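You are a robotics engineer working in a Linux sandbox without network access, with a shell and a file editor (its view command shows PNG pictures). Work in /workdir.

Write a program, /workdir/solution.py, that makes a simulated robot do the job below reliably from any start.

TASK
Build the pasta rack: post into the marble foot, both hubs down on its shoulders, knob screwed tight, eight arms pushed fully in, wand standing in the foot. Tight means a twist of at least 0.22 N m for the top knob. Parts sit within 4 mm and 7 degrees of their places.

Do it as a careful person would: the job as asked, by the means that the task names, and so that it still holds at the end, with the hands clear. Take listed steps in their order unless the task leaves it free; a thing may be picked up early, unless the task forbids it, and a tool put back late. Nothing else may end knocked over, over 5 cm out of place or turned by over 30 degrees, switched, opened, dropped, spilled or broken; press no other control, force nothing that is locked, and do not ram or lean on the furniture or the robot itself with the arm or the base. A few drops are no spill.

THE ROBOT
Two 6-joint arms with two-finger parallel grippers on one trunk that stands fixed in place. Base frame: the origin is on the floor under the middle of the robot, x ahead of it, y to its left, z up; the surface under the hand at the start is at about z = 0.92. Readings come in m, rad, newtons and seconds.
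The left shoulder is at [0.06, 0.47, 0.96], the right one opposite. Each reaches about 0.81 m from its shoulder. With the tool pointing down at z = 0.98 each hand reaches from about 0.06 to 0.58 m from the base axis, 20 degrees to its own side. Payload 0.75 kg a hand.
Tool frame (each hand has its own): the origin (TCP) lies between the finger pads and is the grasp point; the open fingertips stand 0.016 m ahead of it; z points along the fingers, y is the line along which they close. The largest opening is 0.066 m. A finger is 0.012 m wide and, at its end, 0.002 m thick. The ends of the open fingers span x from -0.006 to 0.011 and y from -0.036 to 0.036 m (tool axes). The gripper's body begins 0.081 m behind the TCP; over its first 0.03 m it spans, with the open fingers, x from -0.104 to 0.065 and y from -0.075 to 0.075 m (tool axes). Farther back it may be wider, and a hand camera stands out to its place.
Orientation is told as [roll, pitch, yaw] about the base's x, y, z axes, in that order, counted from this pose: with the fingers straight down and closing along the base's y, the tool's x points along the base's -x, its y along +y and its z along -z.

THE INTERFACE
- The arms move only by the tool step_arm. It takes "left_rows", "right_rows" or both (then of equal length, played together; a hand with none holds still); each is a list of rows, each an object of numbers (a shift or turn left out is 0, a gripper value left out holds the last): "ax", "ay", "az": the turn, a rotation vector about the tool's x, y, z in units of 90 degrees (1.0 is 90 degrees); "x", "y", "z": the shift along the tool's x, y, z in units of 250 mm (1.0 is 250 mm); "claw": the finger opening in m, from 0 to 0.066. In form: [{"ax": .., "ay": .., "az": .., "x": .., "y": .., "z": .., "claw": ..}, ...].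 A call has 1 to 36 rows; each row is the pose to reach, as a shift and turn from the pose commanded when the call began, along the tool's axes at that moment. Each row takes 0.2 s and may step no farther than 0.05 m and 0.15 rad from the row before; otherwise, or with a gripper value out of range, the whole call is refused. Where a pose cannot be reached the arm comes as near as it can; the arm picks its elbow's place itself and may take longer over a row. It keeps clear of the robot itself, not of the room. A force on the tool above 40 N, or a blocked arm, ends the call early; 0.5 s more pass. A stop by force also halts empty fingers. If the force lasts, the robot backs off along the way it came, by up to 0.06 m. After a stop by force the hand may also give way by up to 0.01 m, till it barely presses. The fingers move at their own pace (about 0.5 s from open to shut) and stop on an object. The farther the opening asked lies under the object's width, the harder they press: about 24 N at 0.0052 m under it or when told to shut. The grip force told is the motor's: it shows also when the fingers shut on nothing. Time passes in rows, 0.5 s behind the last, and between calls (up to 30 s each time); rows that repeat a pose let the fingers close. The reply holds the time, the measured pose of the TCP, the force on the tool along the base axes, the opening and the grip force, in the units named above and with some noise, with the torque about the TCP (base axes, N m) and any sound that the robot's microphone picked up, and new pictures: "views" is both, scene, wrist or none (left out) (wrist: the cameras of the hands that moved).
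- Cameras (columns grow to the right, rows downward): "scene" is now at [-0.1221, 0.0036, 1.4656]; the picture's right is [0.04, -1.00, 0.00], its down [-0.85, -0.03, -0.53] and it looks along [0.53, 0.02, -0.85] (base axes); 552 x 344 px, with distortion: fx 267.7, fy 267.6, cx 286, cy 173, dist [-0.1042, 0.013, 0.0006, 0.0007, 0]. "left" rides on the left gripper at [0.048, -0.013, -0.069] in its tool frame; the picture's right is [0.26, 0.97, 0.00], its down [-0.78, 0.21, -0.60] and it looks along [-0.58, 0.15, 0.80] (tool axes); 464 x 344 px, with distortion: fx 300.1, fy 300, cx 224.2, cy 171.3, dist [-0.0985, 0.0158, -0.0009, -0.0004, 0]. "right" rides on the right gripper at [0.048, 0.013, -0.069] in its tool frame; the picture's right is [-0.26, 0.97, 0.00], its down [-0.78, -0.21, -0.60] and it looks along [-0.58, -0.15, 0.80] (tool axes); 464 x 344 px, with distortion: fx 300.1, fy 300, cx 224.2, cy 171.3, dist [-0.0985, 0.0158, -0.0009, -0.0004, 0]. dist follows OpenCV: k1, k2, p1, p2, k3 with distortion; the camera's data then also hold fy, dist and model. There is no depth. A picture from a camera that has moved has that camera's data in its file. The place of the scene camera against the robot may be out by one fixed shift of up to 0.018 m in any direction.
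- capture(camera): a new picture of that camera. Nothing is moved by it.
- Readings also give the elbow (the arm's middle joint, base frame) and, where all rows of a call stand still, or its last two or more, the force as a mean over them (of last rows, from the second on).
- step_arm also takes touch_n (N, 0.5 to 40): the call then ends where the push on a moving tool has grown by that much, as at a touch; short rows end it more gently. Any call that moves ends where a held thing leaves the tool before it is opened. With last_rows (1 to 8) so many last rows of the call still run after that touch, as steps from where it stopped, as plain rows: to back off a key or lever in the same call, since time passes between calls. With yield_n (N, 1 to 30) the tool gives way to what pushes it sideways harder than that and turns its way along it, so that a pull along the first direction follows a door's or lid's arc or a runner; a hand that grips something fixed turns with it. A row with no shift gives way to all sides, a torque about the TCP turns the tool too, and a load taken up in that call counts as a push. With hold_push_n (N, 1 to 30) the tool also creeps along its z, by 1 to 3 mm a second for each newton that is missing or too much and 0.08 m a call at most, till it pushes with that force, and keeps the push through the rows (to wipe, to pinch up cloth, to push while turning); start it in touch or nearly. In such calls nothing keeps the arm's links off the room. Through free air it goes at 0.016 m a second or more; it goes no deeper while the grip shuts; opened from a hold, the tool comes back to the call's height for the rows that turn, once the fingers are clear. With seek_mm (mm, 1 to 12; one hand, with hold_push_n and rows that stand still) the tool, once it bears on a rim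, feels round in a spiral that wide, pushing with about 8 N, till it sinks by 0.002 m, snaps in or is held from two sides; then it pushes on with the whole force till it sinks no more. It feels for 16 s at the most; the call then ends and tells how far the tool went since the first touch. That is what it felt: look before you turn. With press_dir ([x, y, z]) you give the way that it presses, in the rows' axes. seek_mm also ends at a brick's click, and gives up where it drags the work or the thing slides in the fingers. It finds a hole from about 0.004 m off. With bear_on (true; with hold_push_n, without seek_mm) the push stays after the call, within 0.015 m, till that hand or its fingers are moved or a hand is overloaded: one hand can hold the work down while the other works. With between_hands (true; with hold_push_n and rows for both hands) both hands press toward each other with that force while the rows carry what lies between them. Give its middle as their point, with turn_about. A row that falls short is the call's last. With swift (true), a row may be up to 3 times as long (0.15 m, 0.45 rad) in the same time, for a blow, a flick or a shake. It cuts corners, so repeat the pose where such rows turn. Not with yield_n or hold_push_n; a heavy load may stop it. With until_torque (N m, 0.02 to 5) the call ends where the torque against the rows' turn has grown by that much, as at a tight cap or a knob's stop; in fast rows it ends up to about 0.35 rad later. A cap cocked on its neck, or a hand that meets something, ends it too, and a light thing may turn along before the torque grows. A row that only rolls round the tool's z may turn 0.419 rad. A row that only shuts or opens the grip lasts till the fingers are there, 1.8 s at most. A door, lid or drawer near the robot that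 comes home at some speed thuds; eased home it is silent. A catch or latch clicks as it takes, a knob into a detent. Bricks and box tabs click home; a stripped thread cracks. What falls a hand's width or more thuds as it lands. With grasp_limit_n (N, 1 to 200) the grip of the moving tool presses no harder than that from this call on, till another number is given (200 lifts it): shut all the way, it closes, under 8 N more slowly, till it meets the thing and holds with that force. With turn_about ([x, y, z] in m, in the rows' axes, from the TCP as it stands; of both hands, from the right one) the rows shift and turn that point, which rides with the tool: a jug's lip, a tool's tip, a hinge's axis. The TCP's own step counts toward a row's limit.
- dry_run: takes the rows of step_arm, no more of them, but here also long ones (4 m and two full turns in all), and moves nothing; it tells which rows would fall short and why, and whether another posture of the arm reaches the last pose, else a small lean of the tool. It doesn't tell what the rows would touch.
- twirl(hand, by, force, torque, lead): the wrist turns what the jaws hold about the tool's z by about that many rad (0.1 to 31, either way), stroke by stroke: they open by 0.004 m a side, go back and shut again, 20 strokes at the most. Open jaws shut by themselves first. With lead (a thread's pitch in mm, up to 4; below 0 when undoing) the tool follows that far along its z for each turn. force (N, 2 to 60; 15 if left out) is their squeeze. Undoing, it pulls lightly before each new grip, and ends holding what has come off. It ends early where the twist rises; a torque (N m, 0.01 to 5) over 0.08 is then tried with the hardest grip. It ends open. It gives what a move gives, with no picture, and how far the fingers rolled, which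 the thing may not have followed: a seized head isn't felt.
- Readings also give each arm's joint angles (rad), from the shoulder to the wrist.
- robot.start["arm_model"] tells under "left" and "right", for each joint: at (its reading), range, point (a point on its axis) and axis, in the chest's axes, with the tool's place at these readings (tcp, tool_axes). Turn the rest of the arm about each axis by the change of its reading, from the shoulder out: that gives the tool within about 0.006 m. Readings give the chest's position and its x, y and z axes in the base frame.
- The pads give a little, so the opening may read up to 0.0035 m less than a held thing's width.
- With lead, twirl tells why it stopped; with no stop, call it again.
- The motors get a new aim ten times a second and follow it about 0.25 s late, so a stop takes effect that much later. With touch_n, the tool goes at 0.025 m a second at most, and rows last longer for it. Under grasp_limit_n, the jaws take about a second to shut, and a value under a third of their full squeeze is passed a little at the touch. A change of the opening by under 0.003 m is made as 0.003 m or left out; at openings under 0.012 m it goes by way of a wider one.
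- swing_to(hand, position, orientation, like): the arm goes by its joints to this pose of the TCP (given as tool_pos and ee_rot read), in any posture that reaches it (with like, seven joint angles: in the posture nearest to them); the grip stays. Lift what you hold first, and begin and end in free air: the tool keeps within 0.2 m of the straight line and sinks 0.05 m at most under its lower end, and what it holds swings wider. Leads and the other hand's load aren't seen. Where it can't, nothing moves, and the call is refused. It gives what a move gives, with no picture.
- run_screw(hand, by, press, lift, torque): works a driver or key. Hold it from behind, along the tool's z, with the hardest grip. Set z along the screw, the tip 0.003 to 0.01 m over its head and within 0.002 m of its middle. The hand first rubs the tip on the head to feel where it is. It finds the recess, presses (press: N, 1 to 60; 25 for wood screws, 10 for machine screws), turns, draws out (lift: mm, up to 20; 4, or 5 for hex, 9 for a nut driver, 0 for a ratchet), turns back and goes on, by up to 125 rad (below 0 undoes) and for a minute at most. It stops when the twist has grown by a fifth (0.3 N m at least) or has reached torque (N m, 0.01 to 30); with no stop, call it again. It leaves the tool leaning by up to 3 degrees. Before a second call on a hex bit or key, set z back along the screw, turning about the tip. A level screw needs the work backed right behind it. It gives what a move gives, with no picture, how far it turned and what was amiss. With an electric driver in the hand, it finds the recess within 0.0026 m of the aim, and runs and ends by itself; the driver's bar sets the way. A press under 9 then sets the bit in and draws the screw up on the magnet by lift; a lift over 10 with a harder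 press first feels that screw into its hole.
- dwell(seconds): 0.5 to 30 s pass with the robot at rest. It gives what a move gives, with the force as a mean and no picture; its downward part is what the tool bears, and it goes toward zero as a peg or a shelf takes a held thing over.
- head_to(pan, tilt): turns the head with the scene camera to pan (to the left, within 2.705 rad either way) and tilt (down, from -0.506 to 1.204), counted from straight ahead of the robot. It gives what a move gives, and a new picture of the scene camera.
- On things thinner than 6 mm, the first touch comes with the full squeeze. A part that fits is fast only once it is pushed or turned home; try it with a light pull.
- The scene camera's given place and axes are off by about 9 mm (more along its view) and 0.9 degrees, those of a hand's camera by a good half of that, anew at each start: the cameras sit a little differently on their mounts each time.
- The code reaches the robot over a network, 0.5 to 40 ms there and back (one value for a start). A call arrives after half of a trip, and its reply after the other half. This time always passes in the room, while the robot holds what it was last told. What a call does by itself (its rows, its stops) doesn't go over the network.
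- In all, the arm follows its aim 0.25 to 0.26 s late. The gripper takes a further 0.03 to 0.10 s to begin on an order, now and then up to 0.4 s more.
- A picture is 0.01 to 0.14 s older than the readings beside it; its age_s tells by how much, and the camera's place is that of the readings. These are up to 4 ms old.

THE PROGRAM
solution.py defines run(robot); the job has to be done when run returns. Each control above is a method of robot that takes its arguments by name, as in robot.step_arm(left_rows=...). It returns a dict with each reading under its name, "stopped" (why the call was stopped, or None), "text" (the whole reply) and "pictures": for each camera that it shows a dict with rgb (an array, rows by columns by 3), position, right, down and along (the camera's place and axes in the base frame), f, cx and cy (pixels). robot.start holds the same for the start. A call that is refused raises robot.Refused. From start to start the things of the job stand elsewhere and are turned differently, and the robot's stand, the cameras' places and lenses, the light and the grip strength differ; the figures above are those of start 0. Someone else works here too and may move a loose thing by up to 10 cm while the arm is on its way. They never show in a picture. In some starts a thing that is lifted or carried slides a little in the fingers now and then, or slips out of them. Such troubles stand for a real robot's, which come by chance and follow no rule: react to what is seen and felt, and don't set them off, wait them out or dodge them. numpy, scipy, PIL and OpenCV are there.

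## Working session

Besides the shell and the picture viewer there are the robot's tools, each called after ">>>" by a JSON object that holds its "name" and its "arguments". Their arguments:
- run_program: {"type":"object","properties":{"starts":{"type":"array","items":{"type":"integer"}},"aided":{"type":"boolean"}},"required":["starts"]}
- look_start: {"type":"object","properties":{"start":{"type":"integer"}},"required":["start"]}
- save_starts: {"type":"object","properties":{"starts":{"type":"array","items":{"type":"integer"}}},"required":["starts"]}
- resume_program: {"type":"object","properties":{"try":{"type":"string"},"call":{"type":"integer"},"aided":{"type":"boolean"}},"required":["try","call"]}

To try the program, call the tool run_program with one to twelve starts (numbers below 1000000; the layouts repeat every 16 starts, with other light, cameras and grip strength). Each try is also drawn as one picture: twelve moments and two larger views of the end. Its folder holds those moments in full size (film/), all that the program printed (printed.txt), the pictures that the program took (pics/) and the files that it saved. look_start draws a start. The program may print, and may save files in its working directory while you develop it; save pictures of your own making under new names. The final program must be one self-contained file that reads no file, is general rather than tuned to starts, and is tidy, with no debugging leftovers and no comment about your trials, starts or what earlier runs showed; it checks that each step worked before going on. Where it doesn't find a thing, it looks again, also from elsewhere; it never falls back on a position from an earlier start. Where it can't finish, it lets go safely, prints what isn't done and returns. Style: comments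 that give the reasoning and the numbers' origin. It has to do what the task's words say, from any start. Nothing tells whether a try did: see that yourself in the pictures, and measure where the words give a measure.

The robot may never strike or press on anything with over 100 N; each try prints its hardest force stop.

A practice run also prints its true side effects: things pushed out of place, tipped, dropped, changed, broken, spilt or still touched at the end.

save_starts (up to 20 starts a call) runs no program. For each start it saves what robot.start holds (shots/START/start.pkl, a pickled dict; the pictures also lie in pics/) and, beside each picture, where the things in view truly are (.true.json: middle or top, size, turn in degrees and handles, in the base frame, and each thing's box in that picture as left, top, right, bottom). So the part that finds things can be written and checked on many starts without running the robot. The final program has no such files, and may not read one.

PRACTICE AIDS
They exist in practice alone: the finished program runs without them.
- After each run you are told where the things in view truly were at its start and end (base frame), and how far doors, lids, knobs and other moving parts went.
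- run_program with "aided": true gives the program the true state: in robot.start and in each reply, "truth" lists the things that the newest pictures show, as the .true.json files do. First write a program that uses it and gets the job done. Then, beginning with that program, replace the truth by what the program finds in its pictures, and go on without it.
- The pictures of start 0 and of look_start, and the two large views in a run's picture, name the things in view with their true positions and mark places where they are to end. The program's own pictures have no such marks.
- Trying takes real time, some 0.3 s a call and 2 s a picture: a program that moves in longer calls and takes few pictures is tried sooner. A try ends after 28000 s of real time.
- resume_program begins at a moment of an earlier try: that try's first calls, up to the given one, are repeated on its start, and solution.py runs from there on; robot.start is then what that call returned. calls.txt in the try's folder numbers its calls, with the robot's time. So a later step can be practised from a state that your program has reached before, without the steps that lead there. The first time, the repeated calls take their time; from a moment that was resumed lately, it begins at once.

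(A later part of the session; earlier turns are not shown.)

```bash
cd /workdir; cat src/f_vision.py
```

```text
# ---------------------------------------------------------------------------------------------
# Seeing. A part is measured by fitting the edges of its shape to the edges in a picture.
# ---------------------------------------------------------------------------------------------

class Camera:
    """A lens at a pose, with what stands in its view; a View has a picture as well."""

    def __init__(self, picture, T, solids, fingers=()):
        self.focal, self.centre = np.array([picture['f'], picture['fy']]), np.array([picture['cx'], picture['cy']])
        self.dist, self.size = np.array(picture['dist'], float), np.array(picture['rgb'].shape[1::-1])
        self.pose, self.solids = T, solids
        self.free = np.ones(self.size[::-1], np.uint8)
        for hull in fingers:
            X = np.vstack([np.linspace(a, b, 7) for a in hull for b in hull])
            X = X[abs(X[:, :2]).max(1) < 1.5 * X[:, 2]]
            if len(X):
                cv2.fillConvexPoly(self.free, cv2.convexHull(self.project(X).astype(np.int32)), 0)
        self.free = cv2.erode(self.free, np.ones((5, 5), np.uint8))

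    def project(self, X):
        a, b = np.moveaxis(np.clip(X[..., :2] / np.maximum(X[..., 2:], 1e-3), -1.6, 1.6), -1, 0)
        k1, k2, p1, p2 = self.dist[:4]
        r2 = a * a + b * b
        bulge = 1 + k1 * r2 + k2 * r2 * r2
        return self.centre + self.focal * np.stack([a * bulge + 2 * p1 * a * b + p2 * (r2 + 2 * a * a),
                                                    b * bulge + p1 * (r2 + 2 * b * b) + 2 * p2 * a * b], -1)

    def rays(self, uv):
        K = np.array([[self.focal[0], 0, self.centre[0]], [0, self.focal[1], self.centre[1]], [0, 0, 1]])
        flat = cv2.undistortPointsIter(np.array(uv, float).reshape(-1, 1, 2), K, self.dist, None, None, (3, 20, 1e-8))
        return np.c_[flat[:, 0], np.ones(len(flat))]

    def shows(self, uv, masked=True):
        inside = ((uv > 3) & (uv < self.size - 4)).all(-1)
        column, row = np.moveaxis(np.where(inside[..., None], uv + 0.5, 0).astype(int), -1, 0)
        return inside & (self.free[row, column] > 0) if masked else inside

    @staticmethod
    def hidden(X, boxes, halves, rounds):
        """Whether the sight lines to these points pass through a box or drum (all in camera axes)."""
        back = inverse(boxes)
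        eye, line = back[:, None, :3, 3], X @ np.swapaxes(back[:, :3, :3], 1, 2)
        line, halves = np.where(abs(line) < 1e-9, 1e-9, line), halves[:, None] - 0.3 * MM
        enter, leave = (-np.sign(line) * halves - eye) / line, (np.sign(line) * halves - eye) / line
        a, b = (line[..., :2] ** 2).sum(-1), (line[..., :2] * eye[..., :2]).sum(-1)
        root = np.sqrt(np.maximum(b * b - a * ((eye[..., :2] ** 2).sum(-1) - halves[..., 0] ** 2), 0))
        enter = np.maximum(enter.max(-1), np.where(rounds[:, None], (-b - root) / a, -np.inf))
        leave = np.minimum(leave.min(-1), np.where(rounds[:, None], (-b + root) / a, np.inf))
        return ((enter < leave) & (enter < 1) & (enter > 0)).any(0)

    def screens(self, thing):
        """The boxes of everything but this thing, in camera axes."""
        others = [(shape, inverse(self.pose) @ T) for owner, shape, T in self.solids if owner is not thing]
        return (np.concatenate([T @ shape.boxes for shape, T in others]),
                np.concatenate([shape.halves for shape, _ in others]),
                np.concatenate([shape.rounds for shape, _ in others]))

    def marks(self, shape, T, screens, masked=True):
        """The visible edge points of a shape at T (camera axes): the points, their pixels, their
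        normals there and how far (px) a twist of the shape moves them along these."""
        points, tangents = shape.outline(inverse(T)[:3, 3])
        X = carry(T, points)
        uv = self.project(X)
        keep = (X[:, 2] > 0.02) & self.shows(uv, masked)
        if masked:
            keep[keep] = ~self.hidden(X[keep], *screens)
            if shape.profile is None:
                keep[keep] = ~self.hidden(X[keep], T @ shape.boxes, shape.halves, shape.rounds)
        points, tangents, X, uv = points[keep], tangents[keep], X[keep], uv[keep]
        slopes = (self.project(X[:, None] + 1e-5 * T[:3, :3].T) - uv[:, None]) / 1e-5
        run = (tangents[..., None] * slopes).sum(1)
        normals = unit(run[:, ::-1] * [1, -1])
        # Two edges within 3 px of each other blur into one, and one seen end-on has no direction.
        step = uv - uv[:, None]
        off, along = abs((step * normals[:, None]).sum(2)), abs((step * unit(run)[:, None]).sum(2))
        crowded = (off > 0.5 + 0.3 * along) & (off < 3) & (along < 6) & (abs(normals @ normals.T) > 0.97)
        keep = ~crowded.any(1) & (norm(run) * X[:, 2] > 0.3 * self.focal[0])
        push = (slopes * normals[:, None]).sum(2)
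        return points[keep], uv[keep], normals[keep], np.c_[push, np.cross(points, push)][keep]

    def jitter(self, shape, T):
        """What one picture can't tell of a pose, as blur and bevels shift all edges by some 0.25 px."""
        middle = shape.points.mean(0)
        X = carry(T, middle)
        sight, pixel = unit(X) @ T[:3, :3], 0.25 * norm(X) / self.focal[0]
        cov = np.diag([(0.1 * MM) ** 2 + (0.5 * pixel) ** 2] * 3 + [(0.1 * DEG) ** 2] * 3)
        cov[:3, :3] += np.outer(sight, sight) * (pixel * norm(X) / shape.girth) ** 2
        return adjoint(pose(middle)) @ cov @ adjoint(pose(middle)).T


class View(Camera):
    EDGE = 0.4          # px by which a single edge point may be off
    MARGIN = 120        # px round the edge maps, so that a search may run over the picture's rim

    def __init__(self, picture, T, solids, fingers=()):
        super().__init__(picture, T, solids, fingers)
        self.raw = picture['rgb']
        self.image = cv2.GaussianBlur(self.raw.astype(np.float32), (0, 0), 0.6)
        self.maps = None

    def edges(self, uv, normals, reach):
        """The offset (px) along each normal to the likeliest edge, that edge's strength, and how
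        clearly (0 to 1) it runs the way it should, which grain and clutter seldom do."""
        offsets = np.arange(-reach - 1, reach + 1.01, 0.5)
        grid = uv[:, None] + offsets[:, None] * normals[:, None]
        strips = [cv2.remap(self.image, (grid + k * (normals[:, ::-1] * [1, -1])[:, None]).astype(np.float32), None,
                            cv2.INTER_CUBIC, borderMode=cv2.BORDER_REPLICATE) for k in (-1, 0, 1)]
        colours, offsets = np.maximum(sum(strips) / 3, 0), offsets[2:-2]
        strength, astray = norm(colours[:, 3:-1] - colours[:, 1:-3]), norm(strips[2] - strips[0])[:, 2:-2]
        # A lens blurs light, not grey values: with the gamma left in, edges lie 0.2 px to their dark side.
        steep = norm(colours[:, 2:] ** 1.4 - colours[:, :-2] ** 1.4)
        before, at, after = steep[:, :-2], steep[:, 1:-1], steep[:, 2:]
        strength = strength * ((at >= before) & (at > after))
        best = np.arange(len(uv)), (np.sqrt(strength) * np.exp(-0.5 * (offsets / (0.8 * reach)) ** 2)).argmax(1)
        bend = np.minimum(before[best] - 2 * at[best] + after[best], -1e-9)
        return (offsets[best[1]] + 0.5 * np.clip(0.5 * (before[best] - after[best]) / bend, -1, 1), strength[best],
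                strength[best] ** 2 / (strength[best] ** 2 + astray[best] ** 2 + 3 ** 2))

    def edge_maps(self):
        """How clear an edge of each of 8 directions is at each pixel, above its surroundings."""
        if self.maps is None:
            smooth = cv2.GaussianBlur(self.image, (0, 0), 1.1)
            right, down = cv2.Sobel(smooth, -1, 1, 0) / 8, cv2.Sobel(smooth, -1, 0, 1) / 8
            maps = []
            for a in np.arange(8) * np.pi / 8:
                c, s = np.float32(np.cos(a)), np.float32(np.sin(a))
                steep = np.maximum(norm(right * c + down * s) - norm(down * c - right * s), 0)
                steep /= steep + 4
                maps.append(np.pad((steep - cv2.blur(steep, (15, 15))) * self.free, self.MARGIN))
            self.maps = np.array(maps)
        return self.maps

    def best_shift(self, maps, layers, uv, reach):
        """The shift, within reach px, at which these pixels score highest in their layers."""
        corner = np.clip(np.round(uv).astype(int) + self.MARGIN - reach, 0, self.size + 2 * (self.MARGIN - reach) - 1)
        windows = np.lib.stride_tricks.sliding_window_view(maps, (2 * reach + 1,) * 2, (1, 2))
        scores = windows[layers, corner[:, 1], corner[:, 0]].sum(0)
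        row, column = np.unravel_index(scores.argmax(), scores.shape)
        return scores[row, column], np.array([column, row]) - reach

    def search(self, shape, T, cov, marks, random):
        """Twists of T, drawn from its doubt, at which the shape's edges fall on the picture's."""
        points, uv, normals, moves = (m[::len(m) // 130 + 1] for m in marks)
        doubt = np.sqrt(((moves @ cov) * moves).sum(1)).max()
        if doubt < 1.2:
            return [np.zeros(6)]
        slopes = (self.project(np.array([carry(twisted(T, 1e-4 * e), points) for e in np.eye(6)])) - uv) / 1e-4
        drift = slopes.mean(1).T
        gain = cov @ drift.T @ np.linalg.inv(drift @ cov @ drift.T + 0.25 * np.eye(2))
        layers = np.round(heading(normals) / (np.pi / 8)).astype(int) % 8
        # Round by round, ever more closely about the best few of the round before.
        best, share = np.zeros((1, 6)), 1.0
        while share * doubt > 1.2 and share > 0.03:
            draws = random.multivariate_normal(np.zeros(6), cov * share ** 2, int(np.clip(25 * doubt * share, 40, 400)), method='eigh')
            draws[:len(best)] = 0
            twists, found = best[np.arange(len(draws)) % len(best)] + draws, []
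            for twist, placed in zip(twists, twisted(T, twists)):
                score, shift = self.best_shift(self.edge_maps(), layers, self.project(carry(placed, points)),
                                               int(min(2 * doubt * share ** 1.5 + 1, 20)))
                twist = twist + gain @ shift
                found.append((score - 0.1 * twist @ np.linalg.solve(cov, twist), twist))
            best = []
            for _, twist in sorted(found, key=lambda f: -f[0])[:60]:
                if len(best) < 12 and all(abs(moves @ (twist - other)).max() > 2.5 for other in best):
                    best.append(twist)
            best, share = np.array(best), share * 0.35
        return [np.zeros(6), *best[:6]]

    def refine(self, shape, T, cov, twist, screens, masked, reaches):
        """Fit by Gauss-Newton, from a twist of T whose doubt is cov."""
        prior = np.linalg.inv(cov)
        for reach in reaches:
            _, uv, normals, moves = self.marks(shape, twisted(T, twist), screens, masked)
            if len(uv) < 8:
                return None
            offsets, strength, clarity = self.edges(uv, normals, reach)
            for _ in range(3):
                weights = (np.maximum(1 - (offsets / (0.9 * reach)) ** 2, 0) ** 2 / (1 + (offsets / (0.25 * reach)) ** 2)
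                           * clarity * strength / (strength + 5) / (self.EDGE * reach / 2) ** 2)
                information = moves.T @ (weights[:, None] * moves)
                step = np.linalg.solve(information + prior, moves.T @ (weights * offsets) - prior @ twist)
                twist, offsets = twist + step, offsets - moves @ step
        met, surprise = np.exp(-(offsets / 1.1) ** 2) * clarity, twist @ prior @ twist
        return Fit(twist, information, (information + prior) @ twist, met.mean(), len(met), surprise,
                   (met - 0.33).sum() - 0.25 * surprise)

    def fit(self, shape, T, cov, screens, random, masked=True):
        marks = self.marks(shape, T, screens, masked)
        if len(marks[0]) < 10:
            return None
        starts = self.search(shape, T, cov, marks, random)
        reaches = (5, 4, 3, 2, 2) if len(starts) > 1 else (3, 2, 2)
        fits = [self.refine(shape, T, cov, twist, screens, masked, reaches) for twist in starts]
        return max(filter(None, fits), key=lambda fit: fit.merit, default=None)


# Information and pull are what the picture alone says: its cost is twist' information twist / 2 - pull' twist.
Fit = namedtuple('Fit', 'twist information pull quality count surprise merit')


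class Eyes:
    # Shares of a shape's edges that are met: about 0.8 by a right fit, 0.2 to 0.4 by clutter alone.
    GOOD, SURE = 0.47, 0.75

    def __init__(self, robot, belief, arms, things, random):
        self.robot, self.belief, self.arms, self.things, self.random = robot, belief, arms, things, random
        self.head = Thing(belief, 'scene', None)
        self.lenses = dict(robot.start['pictures'])

    def place_head(self, picture):
        u, _, v = np.linalg.svd(np.transpose([picture['right'], picture['down'], picture['along']]))
        self.head.put(None, pose(picture['position'], u @ v), spread(12, 0.7))

    def remember(self):
        """Gives a function that takes back all that is learnt from now on."""
        mean, cov, notes = self.belief.mean.copy(), self.belief.cov.copy(), [dict(vars(thing)) for thing in self.things]

        def take_back():
            self.belief.mean, self.belief.cov = mean.copy(), cov.copy()
            for thing, note in zip(self.things, notes):
                vars(thing).update(note)
        return take_back

    def solids(self, eye):
        solids = [(thing, thing.shape, thing.pose()) for thing in self.things if not thing.missing]
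        for arm in self.arms:
            if arm is not eye:
                frames = arm.frames(arm.q)
                solids += [(None, UPPER_ARM, frames[1]), (None, FOREARM, frames[2]), (None, GRIPPER, frames[-1]),
                           (None, arm.fingers.shape, frames[-1])]
        return solids

    def camera(self, eye, picture=None, masked=True):
        """The view of an arm's camera or the head's; without a picture, only its geometry."""
        kind, picture = (View, picture) if picture else (Camera, self.lenses[eye.name])
        hulls = [carry(inverse(eye.lens()), hull) for hull in eye.fingers.shape.hulls] if masked and eye is not self.head else []
        camera = kind(picture, self.viewpoint(eye)[0], self.solids(eye), hulls)
        camera.eye = eye
        return camera

    def viewpoint(self, eye, q=None):
        """The pose of a camera, and how that follows the belief."""
        if eye is self.head:
            return eye.pose(), eye.jacobian()
        T, J = eye.pose(q) @ eye.lens(), eye.jacobian(q)
        J[:, eye.mount] = adjoint(T)
        return T, J

    def relation(self, eye, thing, share=1.0):
        """A thing's pose in a camera's axes, and how that follows the belief, in the thing's axes."""
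        camera, J = self.viewpoint(eye)
        T = thing.pose()
        return inverse(camera) @ T, adjoint(inverse(T)) @ (thing.jacobian() - share * J)

    def match(self, view, thing, knocks=0, guessed=None):
        """Fit a thing that may have had some knocks. Gives the fit (or None), the pose in the
        camera's axes that it started from, and that pose's doubt without knocks. Guessed: a thing whose
        place was read off this same picture. That shares most of the camera's error, and proves nothing."""
        view.pose, view.solids = self.viewpoint(view.eye)[0], self.solids(view.eye)
        T, J = self.relation(view.eye, thing, 0.25 if guessed else 1)
        cov = J @ self.belief.cov @ J.T + view.jitter(thing.shape, T)
        own = thing is getattr(view.eye, 'fingers', None)
        return view.fit(thing.shape, T, cov + knocks ** 2 * thing.shake(), view.screens(thing), self.random, masked=not own), T, cov

    def measure(self, view, thing, knocks=0, guessed=None):
        """Learn from a thing's fit if that is good; gives whether it is. While the fit leaves doubt,
        the thing is looked for ever farther off, as far as so many knocks would have moved it."""
        fit, T, cov = self.match(view, thing, 0, guessed)
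        for k in (3, 9):
            if k <= knocks and not (fit and fit.quality > self.SURE and fit.surprise < 10):
                wider = self.match(view, thing, k)[0]
                if wider and wider.merit > (fit.merit + 1.5 if fit else 3):
                    fit = wider
        # The black fingers have few edges, but clear ones.
        if not fit or fit.quality < (self.SURE if thing.name == 'fingers' else self.GOOD + 2 / fit.count):
            return False
        if guessed:
            guessed.loosen(60)
        elif fit.surprise > 25:
            return False
        else:
            knocked = max((k for k in (0, 1, 2, 4, 9) if k <= knocks + 2), key=lambda k: self.evidence(fit, cov, thing, k))
            for member in thing.joined():
                member.loosen(knocked)
        self.learn(view, thing, fit, T)
        return True

    @staticmethod
    def evidence(fit, cov, thing, knocks):
        """How likely (as a log) a fit is after so many knocks. One in twelve looks follows a knock."""
        cov = cov + knocks ** 2 * thing.shake()
        spread_ = np.eye(6) + fit.information @ cov
        return (fit.pull @ cov @ np.linalg.solve(spread_, fit.pull) - np.linalg.slogdet(spread_)[1]) / 2 - 2.5 * (knocks > 0)

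    def learn(self, view, thing, fit, T):
        """The Kalman filter's step for a fit that started from T, gone over anew if the belief moves far."""
        belief, jitter = self.belief, view.jitter(thing.shape, T)
        seen, rest, before = twisted(T, fit.twist), fit.pull - fit.information @ fit.twist, belief.mean.copy()
        for _ in range(1 if norm(fit.twist[3:]) < 0.5 * DEG else 3):
            T, J = self.relation(view.eye, thing)
            cov = J @ belief.cov @ J.T + jitter
            gain = belief.cov @ J.T @ np.linalg.inv(np.eye(6) + fit.information @ cov)
            belief.mean = before + gain @ (rest + fit.information @ (twist_between(T, seen) + J @ (belief.mean - before)))
        belief.cov -= gain @ fit.information @ J @ belief.cov
        belief.cov = (belief.cov + belief.cov.T) / 2
        view.pose = self.viewpoint(view.eye)[0]

    def capture(self, eye):
        """A new view. A hand's own fingers show in it, and tell how its camera sits."""
        picture = self.robot.capture(camera=eye.name)['pictures'][eye.name]
        if eye is not self.head:
            self.measure(self.camera(eye, picture, masked=False), eye.fingers)
        return self.camera(eye, picture)

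    def look(self, eye, wanted=(), knocks=3):
        """Take a picture and measure all that it shows. Gives those of the wanted things that were
        seen; these alone are searched for farther off as well."""
        view = self.capture(eye)
        seen = [thing for thing in wanted if self.measure(view, thing, knocks)]
        for thing in self.things:
            if not thing.missing and thing not in wanted and len(thing.shape.points) and self.worth_it(eye, thing):
                self.measure(view, thing)
        return seen

    def worth_it(self, eye, thing):
        """Far things are too small to learn from, and are better not mistaken for their neighbours."""
        return norm(self.relation(eye, thing)[0][:3, 3]) < (0.25 + 4 * thing.shape.girth)

    def doubt_between(self, thing, other, point):
        """The rows that give, from the belief, the error of a thing against another at a point."""
        J = adjoint(pose(-point)) @ (thing.jacobian() - other.jacobian())
        return np.vstack([J[:3], 0.03 * J[3:]])

    def doubt(self, rows):
        return np.sqrt(np.trace(rows @ self.belief.cov @ rows.T))

    def doubt_after(self, camera, eye, q, things, rows):
        """The doubt in those rows that would be left after a picture from this posture."""
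        camera.pose, own = self.viewpoint(eye, q)
        J, information, jitter = [], [], []
        for thing in things:
            T = inverse(camera.pose) @ thing.pose()
            moves = camera.marks(thing.shape, T, camera.screens(thing))[3]
            J.append(adjoint(inverse(thing.pose())) @ (thing.jacobian() - own))
            information.append(moves.T @ moves * (len(moves) >= 14) * 0.5 / View.EDGE ** 2)
            jitter.append(camera.jitter(thing.shape, T))
        J, information, cov = np.vstack(J), block_diag(*information), self.belief.cov.copy()
        cov[eye.slop, eye.slop] += np.diag(eye.SLOP ** 2)
        link, spread_ = rows @ cov @ J.T, J @ cov @ J.T + block_diag(*jitter)
        learnt = link @ np.linalg.solve(np.eye(len(J)) + information @ spread_, information @ link.T)
        return np.sqrt(np.trace(rows @ cov @ rows.T - learnt))
```

```bash
cd /workdir; cat src/g_finding.py src/h_parts.py
```

```text
# ---------------------------------------------------------------------------------------------
# Finding. Colour proposes places on the table; the fit of the edges decides between them.
# ---------------------------------------------------------------------------------------------

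def ramp(value, low, high):
    return np.clip((value - low) / (high - low), 0, 1)


class Plan:
    """A picture as a map of the table, in cells of 3 mm, as far as the arms reach."""
    CELL = 3 * MM
    GRID = np.stack(np.meshgrid(np.arange(0.2, 0.71, CELL), np.arange(-0.72, 0.72, CELL), indexing='ij'), -1)

    def __init__(self, view):
        self.view = view
        uv, shown = self.pixels(TABLE)
        logs = np.log(view.image + 8)
        near = shown & (self.GRID[..., 0] > 0.26) & (self.GRID[..., 0] < 0.55) & (abs(self.GRID[..., 1]) < 0.55)
        table = cv2.remap(logs, uv, None, cv2.INTER_LINEAR)[near if near.any() else shown]
        # Told as ratios to the orange table's, colours hardly change with exposure and colour cast.
        red, green, blue = np.moveaxis(logs - np.median(table, 0), -1, 0)
        self.stuffs = {'marble': ramp(blue - red, 0.35, 0.6) * ramp(green, 0.0, 0.3),
                       'pale': ramp(1.2 * green - red, 0.07, 0.2) * ramp(green, -0.1, 0.2),
                       'dark': (ramp(red + 0.45 * blue - 1.6 * green, 0.06, 0.17)
                                * ramp(blue - red, 0.55, 0.35) * ramp(red - green, 0.55, 0.4)),
                       'red': ramp(red - green, 0.25, 0.45)}

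    def pixels(self, height):
        X = carry(inverse(self.view.pose), np.dstack([self.GRID, np.full(self.GRID.shape[:2], height)]))
        uv = self.view.project(X)
        return uv.astype(np.float32), (X[..., 2] > 0.02) & (abs(X[..., :2]).max(-1) < 1.5 * X[..., 2]) & self.view.shows(uv)

    def outline(self, solids):
        """The pixels that these (shape, pose) cover."""
        mask = np.zeros(self.view.free.shape, np.uint8)
        for shape, T in solids:
            for corners in shape.corners(inverse(self.view.pose) @ T):
                if (corners[:, 2] > 0.02).all():
                    cv2.fillConvexPoly(mask, cv2.convexHull(np.round(self.view.project(corners) * 8).astype(np.int32)), 1, shift=3)
        return mask

    def unexplained(self, stuff, members):
        others = [(shape, T) for owner, shape, T in self.view.solids if owner not in members and getattr(owner, 'stuff', 1)]
        return self.stuffs[stuff] * (1 - cv2.dilate(self.outline(others), np.ones((3, 3))))

    def spots(self, members, count):
        """The likeliest shifts and turns on the table for these things together: {thing: its
        pose about the origin}. Each is scored by its colour within its outline, less that round it."""
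        corners = {thing: thing.shape.corners(T) for thing, T in members.items()}
        points = np.vstack([c.reshape(-1, 3) for c in corners.values()])
        low, high, radius = points[:, 2].min(), points[:, 2].max(), norm(points[:, :2]).max()
        uv, shown = self.pixels((low + high) / 2)
        maps = {stuff: cv2.remap(self.unexplained(stuff, members).astype(np.float32), uv, None, cv2.INTER_LINEAR) * shown
                for stuff in {thing.stuff for thing in members}}
        gap = int(0.4 * (high - low) / self.CELL)       # seen at a slant, its sides stand out by about this
        half = int(radius / self.CELL) + gap + 4
        best, yaws = np.full(shown.shape, -1.0), np.zeros(shown.shape)
        for yaw in np.arange(0, 2 * np.pi, 6 * MM / radius):
            score = 0
            for stuff, map_ in maps.items():
                inside = np.zeros((2 * half + 1,) * 2, np.uint8)
                for box in (box for thing in members if thing.stuff == stuff for box in corners[thing]):
                    cells = carry(turn('z', yaw), box)[:, 1::-1] / self.CELL + half
                    cv2.fillConvexPoly(inside, cv2.convexHull(np.round(cells * 8).astype(np.int32)), 1, shift=3)
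                near, far = (cv2.dilate(inside, np.ones((3, 3)), iterations=n).astype(np.float32) for n in (gap, gap + 3))
                kernel = inside / inside.sum() - (far - near) / (far - near).sum()
                score = score + cv2.filter2D(map_, -1, kernel.astype(np.float32), borderType=cv2.BORDER_REPLICATE) / len(maps)
            yaws[score > best], best = yaw, np.maximum(best, score)
        found = []
        best[(self.GRID[..., 0] < 0.23) | (self.GRID[..., 0] > 0.68)] = -1
        while len(found) < count and best.max() > 0.12:
            cell = np.unravel_index(best.argmax(), best.shape)
            found.append((best[cell], pose(np.r_[self.GRID[cell], 0]) @ turn('z', yaws[cell])))
            best[norm(self.GRID - self.GRID[cell]) < 0.025] = -1
        return found

    def contrast(self, thing, T):
        """The same score in the picture itself, for a pose that has been fitted."""
        inside = self.outline([(thing.shape, T)])
        around = cv2.dilate(inside, np.ones((9, 9))) - cv2.dilate(inside, np.ones((3, 3)))
        stuff = self.unexplained(thing.stuff, [thing])
        return np.sum(stuff * inside) / max(inside.sum(), 1) - np.sum(stuff * around) / max(around.sum(), 1)

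    def propped(self, part, T):
        """The ways in which a part that shows at T may lie: (its pose, by how many mm that may be askew)."""
        ways, sight = [(T, 0)], self.view.pose[:3, 3] - carry(T, part.middle)
        for owner, shape, support in self.view.solids:
            if getattr(owner, 'name', '') in ('foot', 'rest') and owner is not part:
                if gaps_between(boxes_of(part.shape, T[None]), boxes_of(shape, support))[0] < 0.02:
                    top = shape.corners(support)[..., 2].max() - TABLE
                    ways += [(shifted(T, sight / sight[2] * share * top), askew) for share, askew in ((0.5, 10), (1, 4))]
        return ways

    def darkness(self, point):
        """How dark a spot is against the 9 mm round it, from 0 to 1."""
        ring = point + 0.011 * spins(8)[:, :3, 0]
        uv = self.view.project(carry(inverse(self.view.pose), np.vstack([point + 0.002 * spins(8)[:, :3, 0], ring])))
        grey = cv2.remap(self.view.image, uv[None].astype(np.float32), None, cv2.INTER_LINEAR)[0].sum(1)
        return 1 - grey[:8].mean() / np.median(grey[8:]) if self.view.shows(uv).all() else 0.0


def find(eyes, view, part, fallen=False):
    """Search the table for a part, with what it carries; if it isn't there, nothing is changed.
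    One that may have fallen can lie on any side, and be propped up on the foot or the rest."""
    take_back, was = eyes.remember(), part.pose() if part.known else None
    part.sought = True
    view.pose, view.solids = eyes.viewpoint(view.eye)[0], eyes.solids(view.eye)
    plan, found = Plan(view), []
    load = [other for other in eyes.things if other.parent is part]
    for resting in part.restings[:None if fallen else 1]:
        members = {part: resting} if part.stuff else {other: resting @ other.local() for other in load}
        for score, spot in plan.spots(members, 5) if members else []:
            if not part.stuff:
                found.append((score + 0.7, spot @ resting, 0))
                continue
            for T in spot @ spins(2) @ resting:
                for T, askew in plan.propped(part, T) if fallen else [(T, 0)]:
                    part.lay(T, 6, askew)
                    fit = eyes.match(view, part, guessed=part)[0]
                    if fit and fit.quality > eyes.GOOD:
                        contrast = plan.contrast(part, twisted(T, fit.twist))
                        found.append((fit.quality - 2 / fit.count + 0.5 * contrast - 0.004 * (fit.surprise + askew), T, askew))
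    for score, T, askew in sorted(found, key=lambda f: -f[0]):
        part.lay(T, 6 if part.stuff else 3, askew)
        if score < 0.75 or not any(eyes.measure(view, member, guessed=part) for member in members):
            continue
        if part.name != 'foot':
            return True
        # Only the wand's hole tells the foot's corners apart. It is dark by 0.4, a vein by 0.1.
        # A foot that was known before has turned by less than 45 degrees since.
        turns = part.pose() @ spins(4)
        signs = np.array([plan.darkness(carry(T, np.array([*WAND_HOLE, FOOT_TOP]) * MM)) for T in turns])
        if load:
            signs = turns[:, :3, 0] @ was[:3, 0]
        part.lay(turns[signs.argmax()], 2)
        if signs.max() > 0.22 and eyes.measure(view, part, guessed=part):
            return True
    take_back()
    return False
# ---------------------------------------------------------------------------------------------
# The parts: how each lies, how it can be gripped, which of its poses look alike, where it belongs.
# ---------------------------------------------------------------------------------------------

# Tool poses in the part's frame, what each costs, the part's width there and the opening to come with.
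Grips = namedtuple('Grips', 'poses costs width opening')
# A part goes in along its seat's -z, its mouth first. Gates: how far above the seat it meets a hole.
Seat = namedtuple('Seat', 'parent local gates mouth')
FLIP = turn('x', np.pi)


def grips(width, opening, choices):
    """Choices: (a point between the pads in mm, how far that is ahead of the TCP, the fingers'
    direction, the line of closing, the cost). Each is taken with the hand either way round."""
    poses = [pose(np.array(point) * MM - ahead * MM * unit(along), axes_along(along, way * np.cross(closing, along)))
             for point, ahead, along, closing, _ in choices for way in (1, -1)]
    return Grips(np.array(poses), np.repeat([choice[-1] for choice in choices], 2), width * MM, opening * MM)


def slanted(degrees):
    """A direction in the x-z plane that is this far from straight down."""
    return np.array([np.sin(degrees * DEG), 0, -np.cos(degrees * DEG)])


class Part(Thing):
    def __init__(self, belief, name, shape, stuff, tilts, alike=spins(1), grips_=(), middle=0):
        """Tilts: the angles (degrees) from upright at which it can lie, the usual one first."""
        super().__init__(belief, name, shape)
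        self.stuff, self.alike, self.grips, self.middle = stuff, alike, grips_, middle * MM * UP
        lying = [turn('y', tilt * DEG) @ pose(-self.middle) for tilt in tilts]
        self.restings = [shifted(T, (TABLE - shape.corners(T)[..., 2].min()) * UP) for T in lying]
        self.home = False       # whether it was seen to be fully in its seat

    def centre(self):
        return carry(self.pose(), self.middle)

    def offset(self):
        """Its pose against its seat, as a twist."""
        return twist_between(self.seat.local, self.local())

    def lay(self, T, knocks, askew=0):
        """Note that it lies at T, where it can only shift and turn level. Askew: by how many mm it
        may be propped up on something."""
        level, size = pose(self.middle, T[:3, :3].T), max(self.shape.halves.max(), 0.02)
        play = spread((1, 1, 0.002), (0.002, 0.002, 0.06 / size))
        propped = spread((0, 0, askew), (0.04 * askew / size, 0.04 * askew / size, 0))
        self.put(None, T, norm(np.c_[play * knocks, propped, spread(0.15, 0.1)]), play, level)
        self.home = False

    def lodge(self, seat, height, doubt):
        """Note that it is in a seat, this far short of home. It can rock about the hole's rim."""
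        rim = pose(seat.mouth + min(seat.gates[-1], TENON * MM) * UP)
        self.put(seat.parent, seat.local @ pose(height * UP), spread((0.4, 0.4, doubt / MM), 1.5 + 0.25 * doubt / MM),
                 spread((0.1, 0.1, 0.1), (0.5, 0.5, 0.5)), rim)
        self.seat, self.home = seat, False

    def drop(self):
        """Note that it has fallen out of a hand; it is first looked for right below."""
        self.lay(shifted(self.restings[0], self.centre() * [1, 1, 0]), 1)
        self.sought = True


def make_post(belief):
    # It balances 140 mm above the tenon's end.
    choices = [((-2, 0, z), 4, slanted(a), (0, 1, 0), abs(z - 130) / 150) for z in (105, 130, 155) for a in range(45, 136, 15)]
    return Part(belief, 'post', post_shape(), 'pale', [90], spins(4), [grips(26, 44, choices)], 164)


def make_hub(belief, stuff, hole, keep_off):
    """Lying flat, it can only be taken across its sides, with 1 mm to spare for each finger. But the
    post's top is too far away for fingers that point down, so it goes on held by its rim, keep_off
    mm clear of its middle."""
    sides = [((x, 0, 4), 3, slanted(a), (0, 1, 0), 1 + a / 150) for x in (-14, 0) for a in (0, 15, 30, 45)]
    rims = [(-(keep_off + more) * turn('z', a * DEG)[:3, 0], 16, turn('z', a * DEG)[:3, 0], UP, abs(a) / 300)
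            for a, more in ((0, 0), (20, 3), (-20, 3), (45, 6))]
    return Part(belief, stuff + ' hub', hub_shape(hole), stuff, [0, 90], np.concatenate([spins(4), spins(4) @ FLIP]),
                [grips(HUB, 66, sides), grips(HUB_TOP, 42, rims)])


def make_knob(belief):
    """The post's top is mostly only reached with fingers 65 degrees or more from straight down, at which
    the hand would hit the table. So it is first stood on the foot, which takes 45 degrees."""
    choices = [((0, 0, 27), 4, slanted(a), (0, 1, 0), max(45 - a, 0) / 40) for a in (0, 15, 30, 45, 58, 66, 74, 81, 90)]
    choices += [((0, 0, 25), 8, slanted(a), (0, 1, 0), 0.5) for a in (135, 160, 180)]      # if it stands on its head
    return Part(belief, 'knob', knob_shape(), 'dark', [0, 73, 180], spins(24), [grips(32, 50, choices)], 19)


# A stick that lies on the bare table leaves the fingertips room to pass its middle by 3 mm only.
FINGERTIPS = [((0, 0, z), 13, slanted(90), (0, 1, 0), 0.8) for z in (-25, 0, 25)]


def make_rod(belief, name):
    choices = [((0, 0, z), 5, slanted(a), (0, 1, 0), 0) for z in (-52, -18, 0, 18, 52) for a in (30, 45, 60, 75, 90)]
    choices += FINGERTIPS
    return Part(belief, name, rod_shape(), 'pale', [90], np.concatenate([spins(16), spins(16) @ FLIP]), [grips(10, 22, choices)])


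def make_wand(belief):
    choices = [((0, 0, z), 5, slanted(a), (0, 1, 0), 0) for z in (-45, -10, 8, 26) for a in range(45, 136, 15)]
    choices += FINGERTIPS
    return Part(belief, 'wand', wand_shape(), 'red', [90], spins(16), [grips(10, 22, choices)])


class Kit:
    """All the parts. The task's "arms" are called rods here, to tell them from the robot's."""

    def __init__(self, belief):
        self.foot = Part(belief, 'foot', foot_shape(), 'marble', [0])
        self.rest = Part(belief, 'rest', rest_shape(), None, [0])
        self.post, self.knob, self.wand = make_post(belief), make_knob(belief), make_wand(belief)
        self.pale, self.dark = make_hub(belief, 'pale', 21, 17), make_hub(belief, 'dark', 14.2, 14)
        self.rods = [make_rod(belief, f'rod {k + 1}') for k in range(8)]
        self.parts = [self.foot, self.post, self.rest, self.wand, *self.rods, self.pale, self.dark, self.knob]
        # Nine notches, 33 mm apart; the wand lies in the last, by its shaft.
        self.notches = pose([(0, 33 * (4 - k) * MM, 20.7 * MM) for k in range(9)]) @ turn('y', np.pi / 2)
        for part, notch in zip(self.rods + [self.wand], self.notches):
            part.put(self.rest, notch @ pose(-8 * MM * UP * (part is self.wand)), spread((0.3, 0.4, 1.5), 0.3), spread((0.2, 0.3, 1), 0.2))

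        def at(x, y, z):
            return pose(np.array([x, y, z]) * MM)
        under_hub, sunk = -HUB_TOP / 2 * MM * UP, 28
        self.seats = {
            self.post: Seat(self.foot, at(0, 0, FOOT_TOP - TENON), [TENON * MM], np.zeros(3)),
            self.pale: Seat(self.post, at(0, 0, SHOULDERS[0] + HUB_TOP / 2),
                            [(z - SHOULDERS[0]) * MM for z in (STUD_TIP, POST_TOP, SHOULDERS[1])], under_hub),
            self.dark: Seat(self.post, at(0, 0, SHOULDERS[1] + HUB_TOP / 2) @ turn('z', 45 * DEG),
                            [(z - SHOULDERS[1]) * MM for z in (STUD_TIP, POST_TOP)], under_hub),
            self.knob: Seat(self.post, at(0, 0, SHOULDERS[1] + HUB_TOP + THREAD), [7 * MM], np.zeros(3)),
            self.wand: Seat(self.foot, at(*WAND_HOLE, FOOT_TOP - sunk + WAND / 2), [sunk * MM], -WAND / 2 * MM * UP)}
        self.holes = [Seat(hub, T @ at((HUB + ROD) / 2 - 19.3, 0, 0) @ turn('y', np.pi / 2), [19.3 * MM], -ROD / 2 * MM * UP)
                      for hub in (self.pale, self.dark) for T in spins(4)]

    def perches(self, part):
        """Where a part can be gripped from lower down than on the table: (on what, its poses there)."""
        if part is self.knob and self.foot.known:
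            return self.foot, self.foot.pose() @ spins(24) @ pose((0.055, 0, FOOT_TOP * MM))
        if part in self.rods + [self.wand] and self.rest.known:
            return self.rest, self.rest.pose() @ np.concatenate([self.notches, self.notches @ FLIP]) @ pose(-8 * MM * UP * (part is self.wand))
        return None, np.zeros((0, 4, 4))
```

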